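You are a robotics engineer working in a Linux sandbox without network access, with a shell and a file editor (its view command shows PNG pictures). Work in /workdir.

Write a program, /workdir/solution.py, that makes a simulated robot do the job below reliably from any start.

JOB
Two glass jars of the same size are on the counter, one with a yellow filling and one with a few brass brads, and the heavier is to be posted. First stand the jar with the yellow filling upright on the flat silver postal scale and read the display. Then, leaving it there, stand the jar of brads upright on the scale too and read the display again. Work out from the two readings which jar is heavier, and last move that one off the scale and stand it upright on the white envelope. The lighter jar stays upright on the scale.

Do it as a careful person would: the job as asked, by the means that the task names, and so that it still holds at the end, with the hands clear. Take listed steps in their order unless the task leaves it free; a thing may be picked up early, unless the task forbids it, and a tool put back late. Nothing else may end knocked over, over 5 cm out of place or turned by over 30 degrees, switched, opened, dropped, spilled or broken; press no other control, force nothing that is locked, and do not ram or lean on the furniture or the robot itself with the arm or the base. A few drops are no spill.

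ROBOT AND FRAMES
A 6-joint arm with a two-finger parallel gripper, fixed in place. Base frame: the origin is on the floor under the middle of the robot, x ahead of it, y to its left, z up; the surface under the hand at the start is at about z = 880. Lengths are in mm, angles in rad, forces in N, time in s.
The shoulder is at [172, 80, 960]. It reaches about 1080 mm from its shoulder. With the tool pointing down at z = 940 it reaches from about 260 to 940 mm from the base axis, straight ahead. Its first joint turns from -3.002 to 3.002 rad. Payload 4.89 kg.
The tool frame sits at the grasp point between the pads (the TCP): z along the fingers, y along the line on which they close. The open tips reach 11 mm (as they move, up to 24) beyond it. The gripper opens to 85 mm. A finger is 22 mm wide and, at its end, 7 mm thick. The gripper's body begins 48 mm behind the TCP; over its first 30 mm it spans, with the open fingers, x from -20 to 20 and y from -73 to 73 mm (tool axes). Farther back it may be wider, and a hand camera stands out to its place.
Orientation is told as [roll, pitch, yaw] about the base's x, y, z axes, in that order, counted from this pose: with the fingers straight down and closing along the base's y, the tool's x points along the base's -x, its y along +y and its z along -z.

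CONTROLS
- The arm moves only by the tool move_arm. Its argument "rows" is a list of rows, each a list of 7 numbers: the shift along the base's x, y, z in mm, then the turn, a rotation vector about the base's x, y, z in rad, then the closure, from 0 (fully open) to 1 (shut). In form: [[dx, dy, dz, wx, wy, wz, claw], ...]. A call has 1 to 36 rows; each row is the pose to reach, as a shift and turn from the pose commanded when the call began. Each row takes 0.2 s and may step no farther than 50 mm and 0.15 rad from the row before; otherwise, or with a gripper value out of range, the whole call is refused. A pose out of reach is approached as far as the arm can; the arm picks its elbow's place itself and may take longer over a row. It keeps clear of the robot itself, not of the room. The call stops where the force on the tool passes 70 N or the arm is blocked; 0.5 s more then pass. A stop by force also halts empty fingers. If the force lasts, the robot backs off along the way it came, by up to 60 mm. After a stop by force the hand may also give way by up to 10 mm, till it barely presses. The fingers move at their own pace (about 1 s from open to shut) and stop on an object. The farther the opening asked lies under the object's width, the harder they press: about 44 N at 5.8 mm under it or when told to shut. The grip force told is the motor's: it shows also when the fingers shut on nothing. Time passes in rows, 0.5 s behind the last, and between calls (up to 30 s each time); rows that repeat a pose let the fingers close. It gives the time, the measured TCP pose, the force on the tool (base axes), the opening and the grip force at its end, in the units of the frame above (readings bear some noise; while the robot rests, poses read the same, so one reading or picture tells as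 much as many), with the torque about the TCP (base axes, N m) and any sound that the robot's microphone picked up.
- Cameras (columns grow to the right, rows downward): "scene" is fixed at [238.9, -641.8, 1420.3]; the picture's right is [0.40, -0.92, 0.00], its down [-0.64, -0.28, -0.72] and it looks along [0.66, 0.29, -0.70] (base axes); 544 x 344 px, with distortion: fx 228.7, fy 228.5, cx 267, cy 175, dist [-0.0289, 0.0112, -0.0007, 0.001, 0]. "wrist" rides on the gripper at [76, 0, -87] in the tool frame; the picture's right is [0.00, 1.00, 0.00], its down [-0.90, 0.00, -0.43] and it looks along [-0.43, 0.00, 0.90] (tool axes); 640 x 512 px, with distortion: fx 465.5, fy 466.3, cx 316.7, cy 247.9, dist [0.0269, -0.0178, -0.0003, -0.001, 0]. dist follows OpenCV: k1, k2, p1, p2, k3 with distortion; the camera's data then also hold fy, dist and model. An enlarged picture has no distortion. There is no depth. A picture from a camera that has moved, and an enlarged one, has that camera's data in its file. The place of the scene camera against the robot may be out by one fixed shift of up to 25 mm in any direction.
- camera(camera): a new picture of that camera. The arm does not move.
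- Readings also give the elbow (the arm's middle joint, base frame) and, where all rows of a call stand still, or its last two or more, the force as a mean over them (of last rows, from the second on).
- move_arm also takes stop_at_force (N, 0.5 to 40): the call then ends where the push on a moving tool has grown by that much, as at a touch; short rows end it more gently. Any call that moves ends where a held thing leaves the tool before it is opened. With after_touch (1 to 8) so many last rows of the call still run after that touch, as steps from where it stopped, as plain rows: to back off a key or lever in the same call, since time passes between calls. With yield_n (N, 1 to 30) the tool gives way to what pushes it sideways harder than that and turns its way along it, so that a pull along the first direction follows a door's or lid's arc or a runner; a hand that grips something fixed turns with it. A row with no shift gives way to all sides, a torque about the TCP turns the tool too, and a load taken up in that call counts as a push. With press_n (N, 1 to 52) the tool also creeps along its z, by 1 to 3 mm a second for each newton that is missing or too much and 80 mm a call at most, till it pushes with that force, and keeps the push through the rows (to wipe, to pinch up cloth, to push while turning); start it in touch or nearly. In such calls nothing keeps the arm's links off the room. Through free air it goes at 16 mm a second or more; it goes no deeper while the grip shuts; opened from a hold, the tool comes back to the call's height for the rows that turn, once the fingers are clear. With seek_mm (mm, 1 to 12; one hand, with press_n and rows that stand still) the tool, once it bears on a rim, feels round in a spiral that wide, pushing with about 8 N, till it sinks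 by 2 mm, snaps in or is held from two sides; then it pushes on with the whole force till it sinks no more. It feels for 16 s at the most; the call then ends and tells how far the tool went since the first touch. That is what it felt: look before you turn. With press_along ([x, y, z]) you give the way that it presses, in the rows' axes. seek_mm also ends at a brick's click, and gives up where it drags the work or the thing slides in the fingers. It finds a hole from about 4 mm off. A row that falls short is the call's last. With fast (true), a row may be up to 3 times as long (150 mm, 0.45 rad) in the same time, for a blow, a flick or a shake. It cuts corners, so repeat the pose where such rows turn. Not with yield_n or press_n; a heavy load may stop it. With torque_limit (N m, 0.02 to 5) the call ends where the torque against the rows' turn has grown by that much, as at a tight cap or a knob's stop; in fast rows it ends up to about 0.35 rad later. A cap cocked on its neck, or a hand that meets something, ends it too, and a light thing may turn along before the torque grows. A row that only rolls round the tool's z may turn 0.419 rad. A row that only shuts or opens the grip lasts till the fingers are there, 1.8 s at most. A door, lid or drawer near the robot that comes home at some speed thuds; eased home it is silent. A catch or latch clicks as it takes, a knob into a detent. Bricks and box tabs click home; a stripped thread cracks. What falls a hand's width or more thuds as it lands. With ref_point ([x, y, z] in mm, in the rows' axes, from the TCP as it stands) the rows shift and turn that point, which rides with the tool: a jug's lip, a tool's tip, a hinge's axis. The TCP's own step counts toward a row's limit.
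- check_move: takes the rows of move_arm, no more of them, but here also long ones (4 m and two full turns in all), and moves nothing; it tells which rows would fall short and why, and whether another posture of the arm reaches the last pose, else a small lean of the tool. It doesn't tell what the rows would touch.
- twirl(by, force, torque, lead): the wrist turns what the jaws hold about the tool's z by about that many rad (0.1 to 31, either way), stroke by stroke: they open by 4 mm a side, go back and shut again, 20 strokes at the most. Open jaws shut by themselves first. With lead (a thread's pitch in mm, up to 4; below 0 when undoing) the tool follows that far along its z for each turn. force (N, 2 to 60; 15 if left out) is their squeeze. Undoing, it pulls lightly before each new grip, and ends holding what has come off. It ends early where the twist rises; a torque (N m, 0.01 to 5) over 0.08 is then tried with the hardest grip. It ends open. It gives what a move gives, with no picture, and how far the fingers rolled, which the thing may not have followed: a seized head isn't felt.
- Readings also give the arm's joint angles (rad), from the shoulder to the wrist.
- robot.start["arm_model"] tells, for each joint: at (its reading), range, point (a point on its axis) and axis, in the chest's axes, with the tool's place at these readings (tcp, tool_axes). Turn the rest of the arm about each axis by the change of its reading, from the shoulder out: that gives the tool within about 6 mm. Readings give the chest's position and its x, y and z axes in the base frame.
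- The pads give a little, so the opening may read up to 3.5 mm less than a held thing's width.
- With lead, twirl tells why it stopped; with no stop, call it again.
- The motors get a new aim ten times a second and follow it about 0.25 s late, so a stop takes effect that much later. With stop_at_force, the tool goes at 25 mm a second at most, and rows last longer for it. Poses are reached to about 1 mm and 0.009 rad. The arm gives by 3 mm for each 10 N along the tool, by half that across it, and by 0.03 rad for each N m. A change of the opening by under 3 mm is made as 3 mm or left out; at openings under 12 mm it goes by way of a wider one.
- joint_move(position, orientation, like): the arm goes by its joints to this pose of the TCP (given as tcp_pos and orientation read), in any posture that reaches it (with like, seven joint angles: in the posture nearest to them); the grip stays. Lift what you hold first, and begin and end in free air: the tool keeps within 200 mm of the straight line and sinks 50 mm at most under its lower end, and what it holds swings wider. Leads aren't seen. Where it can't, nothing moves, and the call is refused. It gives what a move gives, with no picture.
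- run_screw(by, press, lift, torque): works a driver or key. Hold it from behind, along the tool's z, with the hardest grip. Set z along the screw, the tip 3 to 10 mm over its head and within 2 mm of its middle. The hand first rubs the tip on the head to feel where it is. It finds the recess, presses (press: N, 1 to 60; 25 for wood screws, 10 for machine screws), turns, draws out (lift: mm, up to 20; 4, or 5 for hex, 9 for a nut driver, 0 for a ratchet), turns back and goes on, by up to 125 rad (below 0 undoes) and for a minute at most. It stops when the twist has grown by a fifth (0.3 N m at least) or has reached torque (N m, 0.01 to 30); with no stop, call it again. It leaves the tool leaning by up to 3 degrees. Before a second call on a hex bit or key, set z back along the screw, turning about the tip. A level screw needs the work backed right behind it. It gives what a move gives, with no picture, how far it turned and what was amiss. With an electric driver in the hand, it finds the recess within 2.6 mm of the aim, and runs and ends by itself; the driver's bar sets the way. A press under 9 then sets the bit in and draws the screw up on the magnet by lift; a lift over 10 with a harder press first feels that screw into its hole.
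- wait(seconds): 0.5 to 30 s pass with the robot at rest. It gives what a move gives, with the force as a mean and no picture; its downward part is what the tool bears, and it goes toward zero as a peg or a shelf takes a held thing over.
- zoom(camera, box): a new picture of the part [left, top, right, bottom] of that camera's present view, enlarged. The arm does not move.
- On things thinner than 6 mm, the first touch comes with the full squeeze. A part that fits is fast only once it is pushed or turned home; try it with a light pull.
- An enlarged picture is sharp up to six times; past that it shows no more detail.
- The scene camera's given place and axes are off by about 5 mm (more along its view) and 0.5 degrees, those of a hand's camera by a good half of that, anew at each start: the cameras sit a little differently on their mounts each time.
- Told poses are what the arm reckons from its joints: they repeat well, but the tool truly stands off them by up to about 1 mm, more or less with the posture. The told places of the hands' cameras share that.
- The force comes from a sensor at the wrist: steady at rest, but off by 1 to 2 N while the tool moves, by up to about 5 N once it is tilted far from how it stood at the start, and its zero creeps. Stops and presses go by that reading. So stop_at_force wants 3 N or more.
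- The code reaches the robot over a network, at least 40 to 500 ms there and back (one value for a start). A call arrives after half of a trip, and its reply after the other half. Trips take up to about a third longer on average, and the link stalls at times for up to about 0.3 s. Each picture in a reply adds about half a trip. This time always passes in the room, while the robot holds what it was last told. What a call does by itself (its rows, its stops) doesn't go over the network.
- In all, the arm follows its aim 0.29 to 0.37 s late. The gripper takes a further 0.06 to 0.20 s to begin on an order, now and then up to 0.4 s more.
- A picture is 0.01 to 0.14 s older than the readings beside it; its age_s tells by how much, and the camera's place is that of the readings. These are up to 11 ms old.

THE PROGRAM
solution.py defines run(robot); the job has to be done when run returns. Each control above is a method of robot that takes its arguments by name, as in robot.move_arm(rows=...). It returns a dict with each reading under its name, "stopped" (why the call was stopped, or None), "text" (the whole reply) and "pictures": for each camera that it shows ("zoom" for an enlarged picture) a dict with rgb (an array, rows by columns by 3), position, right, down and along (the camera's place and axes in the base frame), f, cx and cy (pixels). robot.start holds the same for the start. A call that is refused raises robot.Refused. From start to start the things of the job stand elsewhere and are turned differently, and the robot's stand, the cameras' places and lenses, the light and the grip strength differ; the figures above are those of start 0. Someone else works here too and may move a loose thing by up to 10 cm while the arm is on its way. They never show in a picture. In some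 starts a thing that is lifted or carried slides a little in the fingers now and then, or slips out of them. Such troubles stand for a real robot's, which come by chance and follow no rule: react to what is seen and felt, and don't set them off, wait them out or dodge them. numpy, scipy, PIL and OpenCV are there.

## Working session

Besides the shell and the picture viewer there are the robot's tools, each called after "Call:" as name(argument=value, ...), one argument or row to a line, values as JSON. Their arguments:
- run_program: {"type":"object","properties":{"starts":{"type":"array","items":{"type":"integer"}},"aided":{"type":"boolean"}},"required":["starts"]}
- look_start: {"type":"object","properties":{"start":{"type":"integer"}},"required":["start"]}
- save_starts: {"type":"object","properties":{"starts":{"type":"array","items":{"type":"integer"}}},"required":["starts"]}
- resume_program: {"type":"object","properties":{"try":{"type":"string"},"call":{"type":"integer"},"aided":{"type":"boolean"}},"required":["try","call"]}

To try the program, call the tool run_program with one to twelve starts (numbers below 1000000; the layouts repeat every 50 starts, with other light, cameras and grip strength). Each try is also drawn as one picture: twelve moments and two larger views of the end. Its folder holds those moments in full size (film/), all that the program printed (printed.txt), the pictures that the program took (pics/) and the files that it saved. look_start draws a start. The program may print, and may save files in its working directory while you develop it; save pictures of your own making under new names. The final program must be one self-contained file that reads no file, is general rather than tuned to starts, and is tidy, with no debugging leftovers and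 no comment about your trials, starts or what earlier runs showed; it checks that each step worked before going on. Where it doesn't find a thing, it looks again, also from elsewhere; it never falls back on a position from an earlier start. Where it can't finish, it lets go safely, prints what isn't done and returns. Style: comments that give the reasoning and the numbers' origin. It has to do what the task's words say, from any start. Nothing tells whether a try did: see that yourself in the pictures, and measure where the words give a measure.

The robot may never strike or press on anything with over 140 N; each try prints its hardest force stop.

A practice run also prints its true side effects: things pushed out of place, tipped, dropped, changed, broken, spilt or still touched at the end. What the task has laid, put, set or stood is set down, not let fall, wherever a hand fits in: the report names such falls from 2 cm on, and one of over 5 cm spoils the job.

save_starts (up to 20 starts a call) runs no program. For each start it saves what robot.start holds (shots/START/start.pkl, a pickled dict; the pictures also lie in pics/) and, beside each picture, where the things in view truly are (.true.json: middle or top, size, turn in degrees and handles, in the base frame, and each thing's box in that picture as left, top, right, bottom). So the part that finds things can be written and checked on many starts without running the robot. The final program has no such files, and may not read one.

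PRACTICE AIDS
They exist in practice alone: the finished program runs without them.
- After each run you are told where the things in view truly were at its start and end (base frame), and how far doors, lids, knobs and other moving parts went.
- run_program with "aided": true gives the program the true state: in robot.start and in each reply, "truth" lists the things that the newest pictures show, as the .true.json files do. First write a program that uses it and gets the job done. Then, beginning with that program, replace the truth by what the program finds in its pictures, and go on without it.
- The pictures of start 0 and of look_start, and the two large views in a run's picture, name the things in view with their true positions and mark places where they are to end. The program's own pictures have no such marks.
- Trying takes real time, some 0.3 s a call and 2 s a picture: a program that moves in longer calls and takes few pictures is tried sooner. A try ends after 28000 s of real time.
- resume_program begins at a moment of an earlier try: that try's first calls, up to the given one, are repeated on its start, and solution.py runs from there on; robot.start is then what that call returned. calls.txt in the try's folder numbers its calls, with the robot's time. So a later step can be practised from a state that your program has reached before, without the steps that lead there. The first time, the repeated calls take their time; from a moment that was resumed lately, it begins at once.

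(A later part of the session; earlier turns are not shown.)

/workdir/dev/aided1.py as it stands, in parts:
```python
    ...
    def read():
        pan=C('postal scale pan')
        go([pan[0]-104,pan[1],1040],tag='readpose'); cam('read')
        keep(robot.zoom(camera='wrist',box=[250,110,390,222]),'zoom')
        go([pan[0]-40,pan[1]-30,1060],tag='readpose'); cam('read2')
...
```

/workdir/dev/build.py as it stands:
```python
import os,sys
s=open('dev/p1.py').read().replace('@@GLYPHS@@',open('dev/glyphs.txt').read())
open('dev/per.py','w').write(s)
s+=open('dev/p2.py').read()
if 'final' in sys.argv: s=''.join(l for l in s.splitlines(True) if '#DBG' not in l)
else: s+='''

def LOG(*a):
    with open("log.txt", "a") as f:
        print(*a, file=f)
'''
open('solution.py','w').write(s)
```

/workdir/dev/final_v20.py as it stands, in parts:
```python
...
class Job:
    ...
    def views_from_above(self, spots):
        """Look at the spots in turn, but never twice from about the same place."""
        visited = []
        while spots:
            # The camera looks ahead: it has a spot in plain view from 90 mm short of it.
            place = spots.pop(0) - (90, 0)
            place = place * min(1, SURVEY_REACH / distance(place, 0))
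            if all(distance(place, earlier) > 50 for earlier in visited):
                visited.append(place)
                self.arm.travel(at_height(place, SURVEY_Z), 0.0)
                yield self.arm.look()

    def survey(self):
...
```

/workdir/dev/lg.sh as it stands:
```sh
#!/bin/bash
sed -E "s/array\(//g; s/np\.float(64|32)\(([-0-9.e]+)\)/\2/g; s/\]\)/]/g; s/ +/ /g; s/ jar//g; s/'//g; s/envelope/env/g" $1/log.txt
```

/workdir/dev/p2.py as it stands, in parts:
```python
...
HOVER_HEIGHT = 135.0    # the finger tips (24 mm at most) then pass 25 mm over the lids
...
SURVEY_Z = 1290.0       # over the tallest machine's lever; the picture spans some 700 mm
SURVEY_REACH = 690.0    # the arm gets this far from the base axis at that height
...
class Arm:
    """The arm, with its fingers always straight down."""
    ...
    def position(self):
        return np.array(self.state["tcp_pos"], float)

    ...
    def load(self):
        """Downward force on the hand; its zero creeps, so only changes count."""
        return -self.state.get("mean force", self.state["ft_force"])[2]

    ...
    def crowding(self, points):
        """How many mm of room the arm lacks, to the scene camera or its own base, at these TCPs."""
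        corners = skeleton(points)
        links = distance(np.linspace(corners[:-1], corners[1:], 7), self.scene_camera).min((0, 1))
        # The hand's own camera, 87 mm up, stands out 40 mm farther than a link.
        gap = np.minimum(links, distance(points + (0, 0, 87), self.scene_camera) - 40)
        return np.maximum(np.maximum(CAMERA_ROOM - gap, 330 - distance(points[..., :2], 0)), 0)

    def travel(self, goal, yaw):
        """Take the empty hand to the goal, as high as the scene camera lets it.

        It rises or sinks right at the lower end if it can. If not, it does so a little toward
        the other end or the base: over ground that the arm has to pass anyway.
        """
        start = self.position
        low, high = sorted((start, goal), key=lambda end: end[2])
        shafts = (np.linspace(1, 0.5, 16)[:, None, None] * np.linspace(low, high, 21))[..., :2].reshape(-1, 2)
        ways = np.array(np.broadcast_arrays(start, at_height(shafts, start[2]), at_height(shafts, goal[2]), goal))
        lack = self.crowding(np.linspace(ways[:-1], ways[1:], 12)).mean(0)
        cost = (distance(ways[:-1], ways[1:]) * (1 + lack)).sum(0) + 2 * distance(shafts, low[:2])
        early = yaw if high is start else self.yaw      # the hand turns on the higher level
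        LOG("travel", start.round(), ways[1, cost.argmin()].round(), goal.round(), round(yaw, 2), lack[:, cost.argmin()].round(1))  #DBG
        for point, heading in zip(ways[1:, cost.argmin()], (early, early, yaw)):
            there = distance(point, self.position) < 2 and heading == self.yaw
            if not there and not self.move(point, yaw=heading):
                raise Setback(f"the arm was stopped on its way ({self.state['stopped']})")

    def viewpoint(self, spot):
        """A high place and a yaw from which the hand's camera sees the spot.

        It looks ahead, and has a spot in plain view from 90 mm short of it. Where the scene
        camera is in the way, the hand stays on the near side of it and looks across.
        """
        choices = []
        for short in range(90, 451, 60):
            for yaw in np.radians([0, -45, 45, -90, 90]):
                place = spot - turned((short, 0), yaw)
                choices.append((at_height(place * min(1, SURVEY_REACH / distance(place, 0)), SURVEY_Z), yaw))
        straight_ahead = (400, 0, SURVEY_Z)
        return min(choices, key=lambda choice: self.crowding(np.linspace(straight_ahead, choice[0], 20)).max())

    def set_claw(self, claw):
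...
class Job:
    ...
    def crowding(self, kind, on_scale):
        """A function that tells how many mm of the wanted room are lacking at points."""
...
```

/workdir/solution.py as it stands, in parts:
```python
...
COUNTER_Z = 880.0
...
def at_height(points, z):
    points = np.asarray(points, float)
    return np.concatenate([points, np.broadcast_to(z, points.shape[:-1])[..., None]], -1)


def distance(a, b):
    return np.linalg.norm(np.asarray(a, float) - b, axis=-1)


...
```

View /workdir/runs/021_start38/film.png

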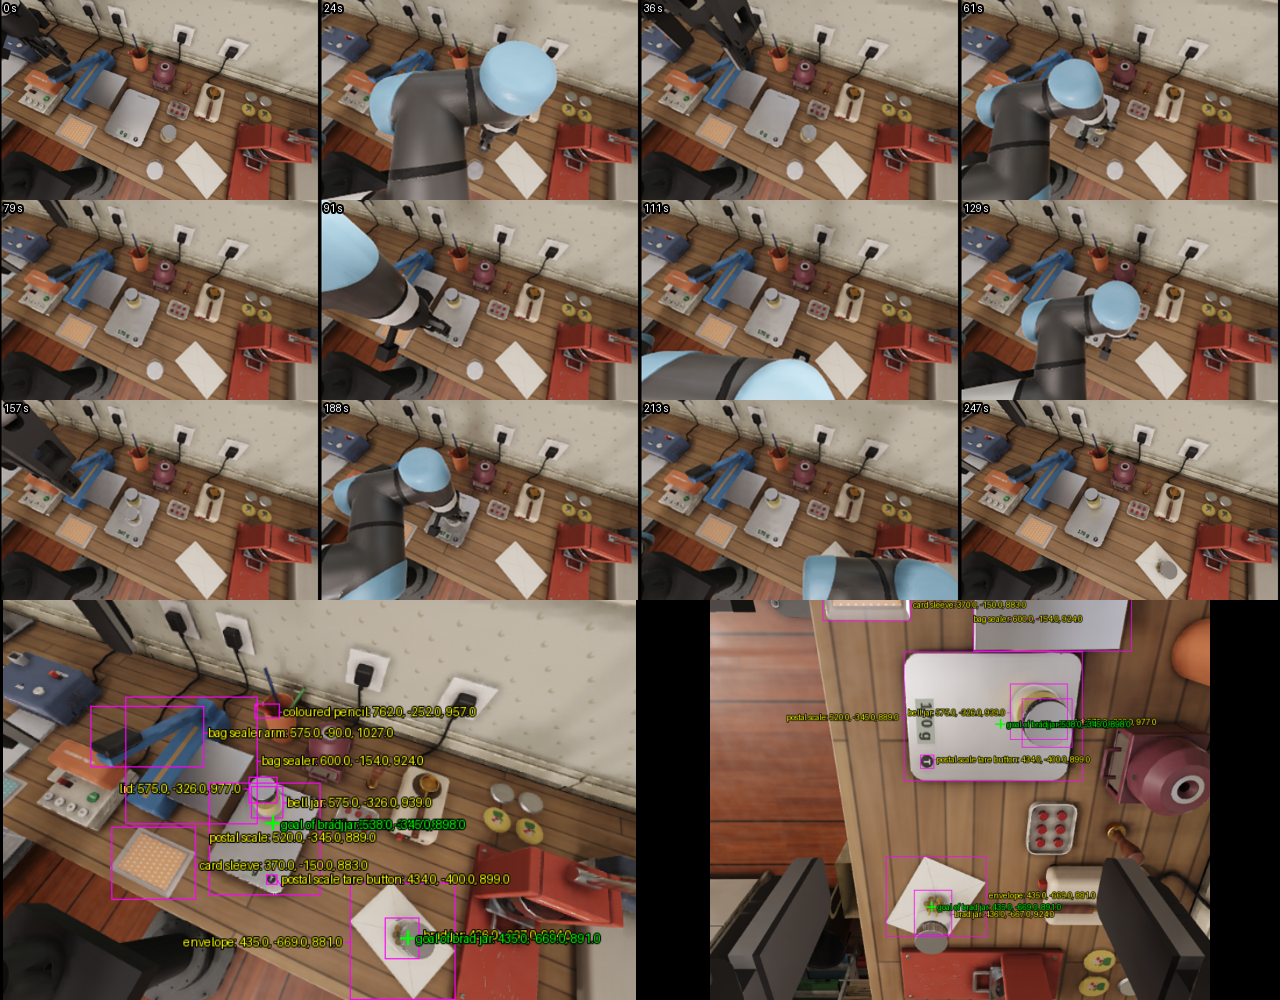

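```bash
cd /workdir; for d in runs/021_*; do echo -n "$d views per survey: "; awk '/^survey/{n++;next} /^travel/{next} {if(n)printf "%d ",n; n=0} END{print ""}' $d/log.txt; done; for s in 7 37; do bash dev/lg.sh runs/021_start$s | grep -B3 -A3 SETBACK | cut -c1-170; done
python - <<'E'
def rep(path, a, b):
    s=open(path).read(); assert s.count(a)==1,(a,s.count(a)); open(path,'w').write(s.replace(a,b))
P='dev/p2.py'
rep(P,'''        """How many mm of room the arm lacks, to the scene camera or its own base, at these TCPs."""
''','''        """How many mm of room the arm lacks with its TCP at these points.

        It has to stay off the scene camera, and 330 mm from its own base so as not to fold up.
        """
''')
rep(P,'''        shafts = (np.linspace(1, 0.5, 16)[:, None, None] * np.linspace(low, high, 21))[..., :2].reshape(-1, 2)
        ways = np.array(np.broadcast_arrays(start, at_height(shafts, start[2]), at_height(shafts, goal[2]), goal))
        lack = self.crowding(np.linspace(ways[:-1], ways[1:], 12)).mean(0)
        cost =''','''        shafts = np.concatenate([inward * np.linspace(low[:2], high[:2], 21)
                                 for inward in np.linspace(1, 0.5, 16)])
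        ways = np.array(np.broadcast_arrays(start, at_height(shafts, start[2]),
                                            at_height(shafts, goal[2]), goal))
        # Crowded stretches count as longer, and a stretch on the lower level counts threefold.
        lack = self.crowding(np.linspace(ways[:-1], ways[1:], 12)).mean(0)
        cost =''')
rep(P,'''                choices.append((at_height(place * min(1, SURVEY_REACH / distance(place, 0)), SURVEY_Z), yaw))
        straight_ahead = (400, 0, SURVEY_Z)
        return min(choices, key=lambda choice: self.crowding(np.linspace(straight_ahead, choice[0], 20)).max())
''','''                place = place * min(1, SURVEY_REACH / distance(place, 0))
                choices.append((at_height(place, SURVEY_Z), yaw))
        # Take the first to which the way from in front of the robot is free.
        front = (400, 0, SURVEY_Z)
        return min(choices, key=lambda choice: self.crowding(np.linspace(front, choice[0], 20)).max())
''')
rep(P,'''        It rises or sinks right at the lower end if it can. If not, it does so a little toward
        the other end or the base: over ground that the arm has to pass anyway.
''','''        It rises or sinks in a shaft right at the lower end if it can. If not, the shaft lies
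        toward the other end or the base: over ground that the arm has to pass anyway.
''')
E
python dev/build.py final; awk 'length>110{print FNR": "length}' solution.py; grep -c -E "DBG|LOG\(" solution.py; sed -n '/^def skeleton/,/def set_claw/p' solution.py; tail -12 solution.py; md5sum solution.py
```

```text
runs/021_start11 views per survey: 3 1 2 2 2 2 2 
runs/021_start1242 views per survey: 3 1 1 2 2 1 1 
runs/021_start37 views per survey: 3 1 1 1 1 1 1 1 
runs/021_start38 views per survey: 2 1 1 1 1 1 1 
runs/021_start4 views per survey: 2 1 1 1 1 2 1 
runs/021_start42 views per survey: 2 1 1 1 1 1 3 
runs/021_start7 views per survey: 2 1 1 1 1 1 1 1 
runs/021_start8 views per survey: 2 1 1 1 1 1 1 
shift 49.8 [ 501.1 -459.7 940.3] 1.19 59.5 
shift 53.7 [ 484.4 -416. 940. ] -0.74 60.0 
lower [ 484.3 -416. 940. ] -0.2 stopped in row 3: the force on the tool changed by
SETBACK the yellow slipped or met something
travel [ 484. -415. 1034.] [ 488. -360. 1034.] [ 492. -314. 1290.] -1.57 [0. 0. 0.]
survey 65.9 [ 492.6 -314.7 1290.2] [(scale, [ 520.6, -293.2], 0.0, 0.71, 1.0), (env, [ 463.7, -635.5], 1.44, 1.0, 1.0)] [([ 484.1, -415.3], 880.0, yellow, 0.95), ([ 370.8
travel [ 493. -315. 1290.] [ 489. -360. 1290.] [ 484. -415. 1015.] 0.0 [0. 0. 0.]
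shift 43.0 [ 594.6 -342.5 959.2] -0.63 60.0 stopped in row 3: the force on the tool 
EDGE 14.566272714809074 [ 594.6 -342.5 959.2] [ 594.75904445 -297.06655109] 60.0
lower [ 594.5 -297.1 958.6] 0.1 stopped in row 2: the force on the tool changed by
SETBACK the yellow slipped or met something
travel [ 594. -297. 1033.] [ 594. -297. 1033.] [ 513. -410. 1290.] 0.0 [0. 0. 0.]
survey 53.2 [ 512.8 -410.2 1290.4] [(scale, [ 618. , -242.5], -0.0, 1.0, 1.0), (env, [ 586.7, -578.3], -0.04, 1.0, 1.0)] [([ 468.8, -407.9], 880.0, None, 0.9), ([ 592.3, 
travel [ 513. -410. 1290.] [ 592. -295. 1290.] [ 592. -295. 1033.] -0.0 [0. 0. 0.]
0
def skeleton(tcp):
    """Corners of the arm's middle line, from the TCP to the elbow, with the fingers down.

    The lengths are those in robot.start["arm_model"].
    """
    shoulder, upper_arm, forearm = np.array([60.0, 0.0, 960.0]), 425.0, 392.0
    aside, ahead, above = 134.0, 100.0, 242.0       # the three offsets of the wrist
    x, y, z = np.moveaxis(tcp - shoulder, -1, 0)
    reach = np.sqrt(np.maximum(x * x + y * y - aside ** 2, 1))
    heading = np.arctan2(y, x) - np.arctan2(aside, reach)
    forward, left = (at_height(ring(heading + turn), 0.0) for turn in (0, np.pi / 2))
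    span = np.hypot(reach - ahead, z + above)
    bend = np.arccos(np.clip((upper_arm ** 2 + span ** 2 - forearm ** 2) / (2 * upper_arm * span), -1, 1))
    slope = ring(np.arctan2(z + above, reach - ahead) + bend)
    elbow = shoulder + upper_arm * at_height(slope[..., :1] * forward[..., :2], slope[..., 1])
    wrist = tcp + (0, 0, above)
    return np.array([tcp, wrist, wrist - ahead * forward, wrist - ahead * forward - aside * left, elbow])


class Arm:
    """The arm, with its fingers always straight down."""

    def __init__(self, robot):
        self.robot, self.state = robot, robot.start
        self.scene_camera = np.array(robot.start["pictures"]["scene"]["position"], float)
        self.claw, self.yaw = OPEN, robot.start["orientation"][2]
        self.camera_error = None        # of its told place, in axes that turn with the hand

    @property
    def position(self):
        return np.array(self.state["tcp_pos"], float)

    @property
    def load(self):
        """Downward force on the hand; its zero creeps, so only changes count."""
        return -self.state.get("mean force", self.state["ft_force"])[2]

    def grips_glass(self):
        """The glass is not quite round and the pads give; the lid alone reads 9 mm less."""
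        return -5 < self.state["finger_gap"] - 2 * JAR_RADIUS < 2

    def move(self, *points, yaw=None, step=40.0, guard=None):
        """Go straight from point to point; a guard (N) stops at a touch. True if nothing stopped it."""
        self.yaw = self.yaw if yaw is None else yaw
        turn = (Rotation.from_euler("z", self.yaw)
                * Rotation.from_euler("xyz", self.state["orientation"]).inv()).as_rotvec()
        shifts, most = [np.zeros(3)], 32 // len(points)     # a call takes 36 rows of 0.15 rad
        for point in points:
            shift = point - self.position
            count = np.ceil(max(distance(shift, shifts[-1]) / step, distance(turn, 0) / 0.12, 1))
            shifts.extend(np.linspace(shifts[-1], shift, int(min(count, most)) + 1)[1:])
        turns = np.linspace(np.zeros(3), turn, len(shifts))
        rows = np.column_stack([shifts, turns, np.full(len(shifts), self.claw)])[1:].tolist()
        if guard is None:
            self.state = self.robot.move_arm(rows=rows)
        else:       # rows at rest make the reply hold a mean force
            self.state = self.robot.move_arm(rows=rows + rows[-1:] * 3, stop_at_force=guard)
        return not self.state["stopped"]

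    def crowding(self, points):
        """How many mm of room the arm lacks with its TCP at these points.

        It has to stay off the scene camera, and 330 mm from its own base so as not to fold up.
        """
        corners = skeleton(points)
        links = distance(np.linspace(corners[:-1], corners[1:], 7), self.scene_camera).min((0, 1))
        # The hand's own camera, 87 mm up, stands out 40 mm farther than a link.
        gap = np.minimum(links, distance(points + (0, 0, 87), self.scene_camera) - 40)
        return np.maximum(np.maximum(CAMERA_ROOM - gap, 330 - distance(points[..., :2], 0)), 0)

    def travel(self, goal, yaw):
        """Take the empty hand to the goal, as high as the scene camera lets it.

        It rises or sinks in a shaft right at the lower end if it can. If not, the shaft lies
        toward the other end or the base: over ground that the arm has to pass anyway.
        """
        start = self.position
        low, high = sorted((start, goal), key=lambda end: end[2])
        shafts = np.concatenate([inward * np.linspace(low[:2], high[:2], 21)
                                 for inward in np.linspace(1, 0.5, 16)])
        ways = np.array(np.broadcast_arrays(start, at_height(shafts, start[2]),
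                                            at_height(shafts, goal[2]), goal))
        # Crowded stretches count as longer, and a stretch on the lower level counts threefold.
        lack = self.crowding(np.linspace(ways[:-1], ways[1:], 12)).mean(0)
        cost = (distance(ways[:-1], ways[1:]) * (1 + lack)).sum(0) + 2 * distance(shafts, low[:2])
        early = yaw if high is start else self.yaw      # the hand turns on the higher level
        for point, heading in zip(ways[1:, cost.argmin()], (early, early, yaw)):
            there = distance(point, self.position) < 2 and heading == self.yaw
            if not there and not self.move(point, yaw=heading):
                raise Setback(f"the arm was stopped on its way ({self.state['stopped']})")

    def viewpoint(self, spot):
        """A high place and a yaw from which the hand's camera sees the spot.

        It looks ahead, and has a spot in plain view from 90 mm short of it. Where the scene
        camera is in the way, the hand stays on the near side of it and looks across.
        """
        choices = []
        for short in range(90, 451, 60):
            for yaw in np.radians([0, -45, 45, -90, 90]):
                place = spot - turned((short, 0), yaw)
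                place = place * min(1, SURVEY_REACH / distance(place, 0))
                choices.append((at_height(place, SURVEY_Z), yaw))
        # Take the first to which the way from in front of the robot is free.
        front = (400, 0, SURVEY_Z)
        return min(choices, key=lambda choice: self.crowding(np.linspace(front, choice[0], 20)).max())

    def set_claw(self, claw):
        print(f"Done: the {heavier} stands on the envelope and the {lighter} on the scale.")


def run(robot):
    job = Job(robot)
    try:
        job.do()
    except (Failure, robot.Refused) as trouble:
        print(f"Not done, from {job.step} on: {trouble}.")
    # The hand is open and empty by now; end with it well clear of everything.
    with suppress(Setback):
        job.arm.travel(*job.arm.viewpoint(job.middle))
9d86451cfab807f2748086e6c26e3030  solution.py
```

```bash
cd /workdir; python - <<'E'
def rep(path, a, b):
    s=open(path).read(); assert s.count(a)==1,(a,s.count(a)); open(path,'w').write(s.replace(a,b))
P='dev/p2.py'
rep(P,'''        start = self.position
        low, high = sorted''','''        # A hand that is still down among the jars first goes straight up.
        start = at_height(self.position[:2], max(self.position[2], COUNTER_Z + HOVER_HEIGHT))
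        low, high = sorted''')
rep(P,'zip(ways[1:, cost.argmin()], (early, early, yaw))','zip(ways[:, cost.argmin()], (self.yaw, early, early, yaw))')
E
python dev/build.py final; python - <<'E'
import pickle,numpy as np,sys
sys.path.insert(0,'/workdir'); import solution as S
class F: start=pickle.load(open('/workdir/shots/4/start.pkl','rb'))
for z in (960,1015,1033):
    a=S.Arm(F); a.state=dict(a.state,tcp_pos=[370,-510,z]); a.yaw=0.
    def mv(p,yaw=None): print('  ',p.round(),round(yaw,2)); a.yaw=yaw; a.state=dict(a.state,tcp_pos=p); return True
    a.move=mv; print('from z',z); a.travel(*a.viewpoint(np.array([486.,-508]))); a.travel(np.array([370.,-510,1015]),0.)
E
awk 'length>110{print FNR": "length}' solution.py; grep -c -E "DBG|LOG\(" solution.py; md5sum solution.py; cp solution.py dev/final_v22.py
```

```text
from z 960
   [ 370. -510. 1015.] 0.0
   [ 486. -358. 1015.] 0.0
   [ 486. -358. 1290.] 0.0
   [ 486. -358. 1290.] -1.57
   [ 486. -358. 1290.] 0.0
   [ 486. -358. 1015.] 0.0
   [ 370. -510. 1015.] 0.0
from z 1015
   [ 486. -358. 1015.] 0.0
   [ 486. -358. 1290.] 0.0
   [ 486. -358. 1290.] -1.57
   [ 486. -358. 1290.] 0.0
   [ 486. -358. 1015.] 0.0
   [ 370. -510. 1015.] 0.0
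from z 1033
   [ 486. -358. 1033.] 0.0
   [ 486. -358. 1290.] 0.0
   [ 486. -358. 1290.] -1.57
   [ 486. -358. 1290.] 0.0
   [ 486. -358. 1015.] 0.0
   [ 370. -510. 1015.] 0.0
0
33b3b9f70fc94bc5947f93681928eb14  solution.py
```

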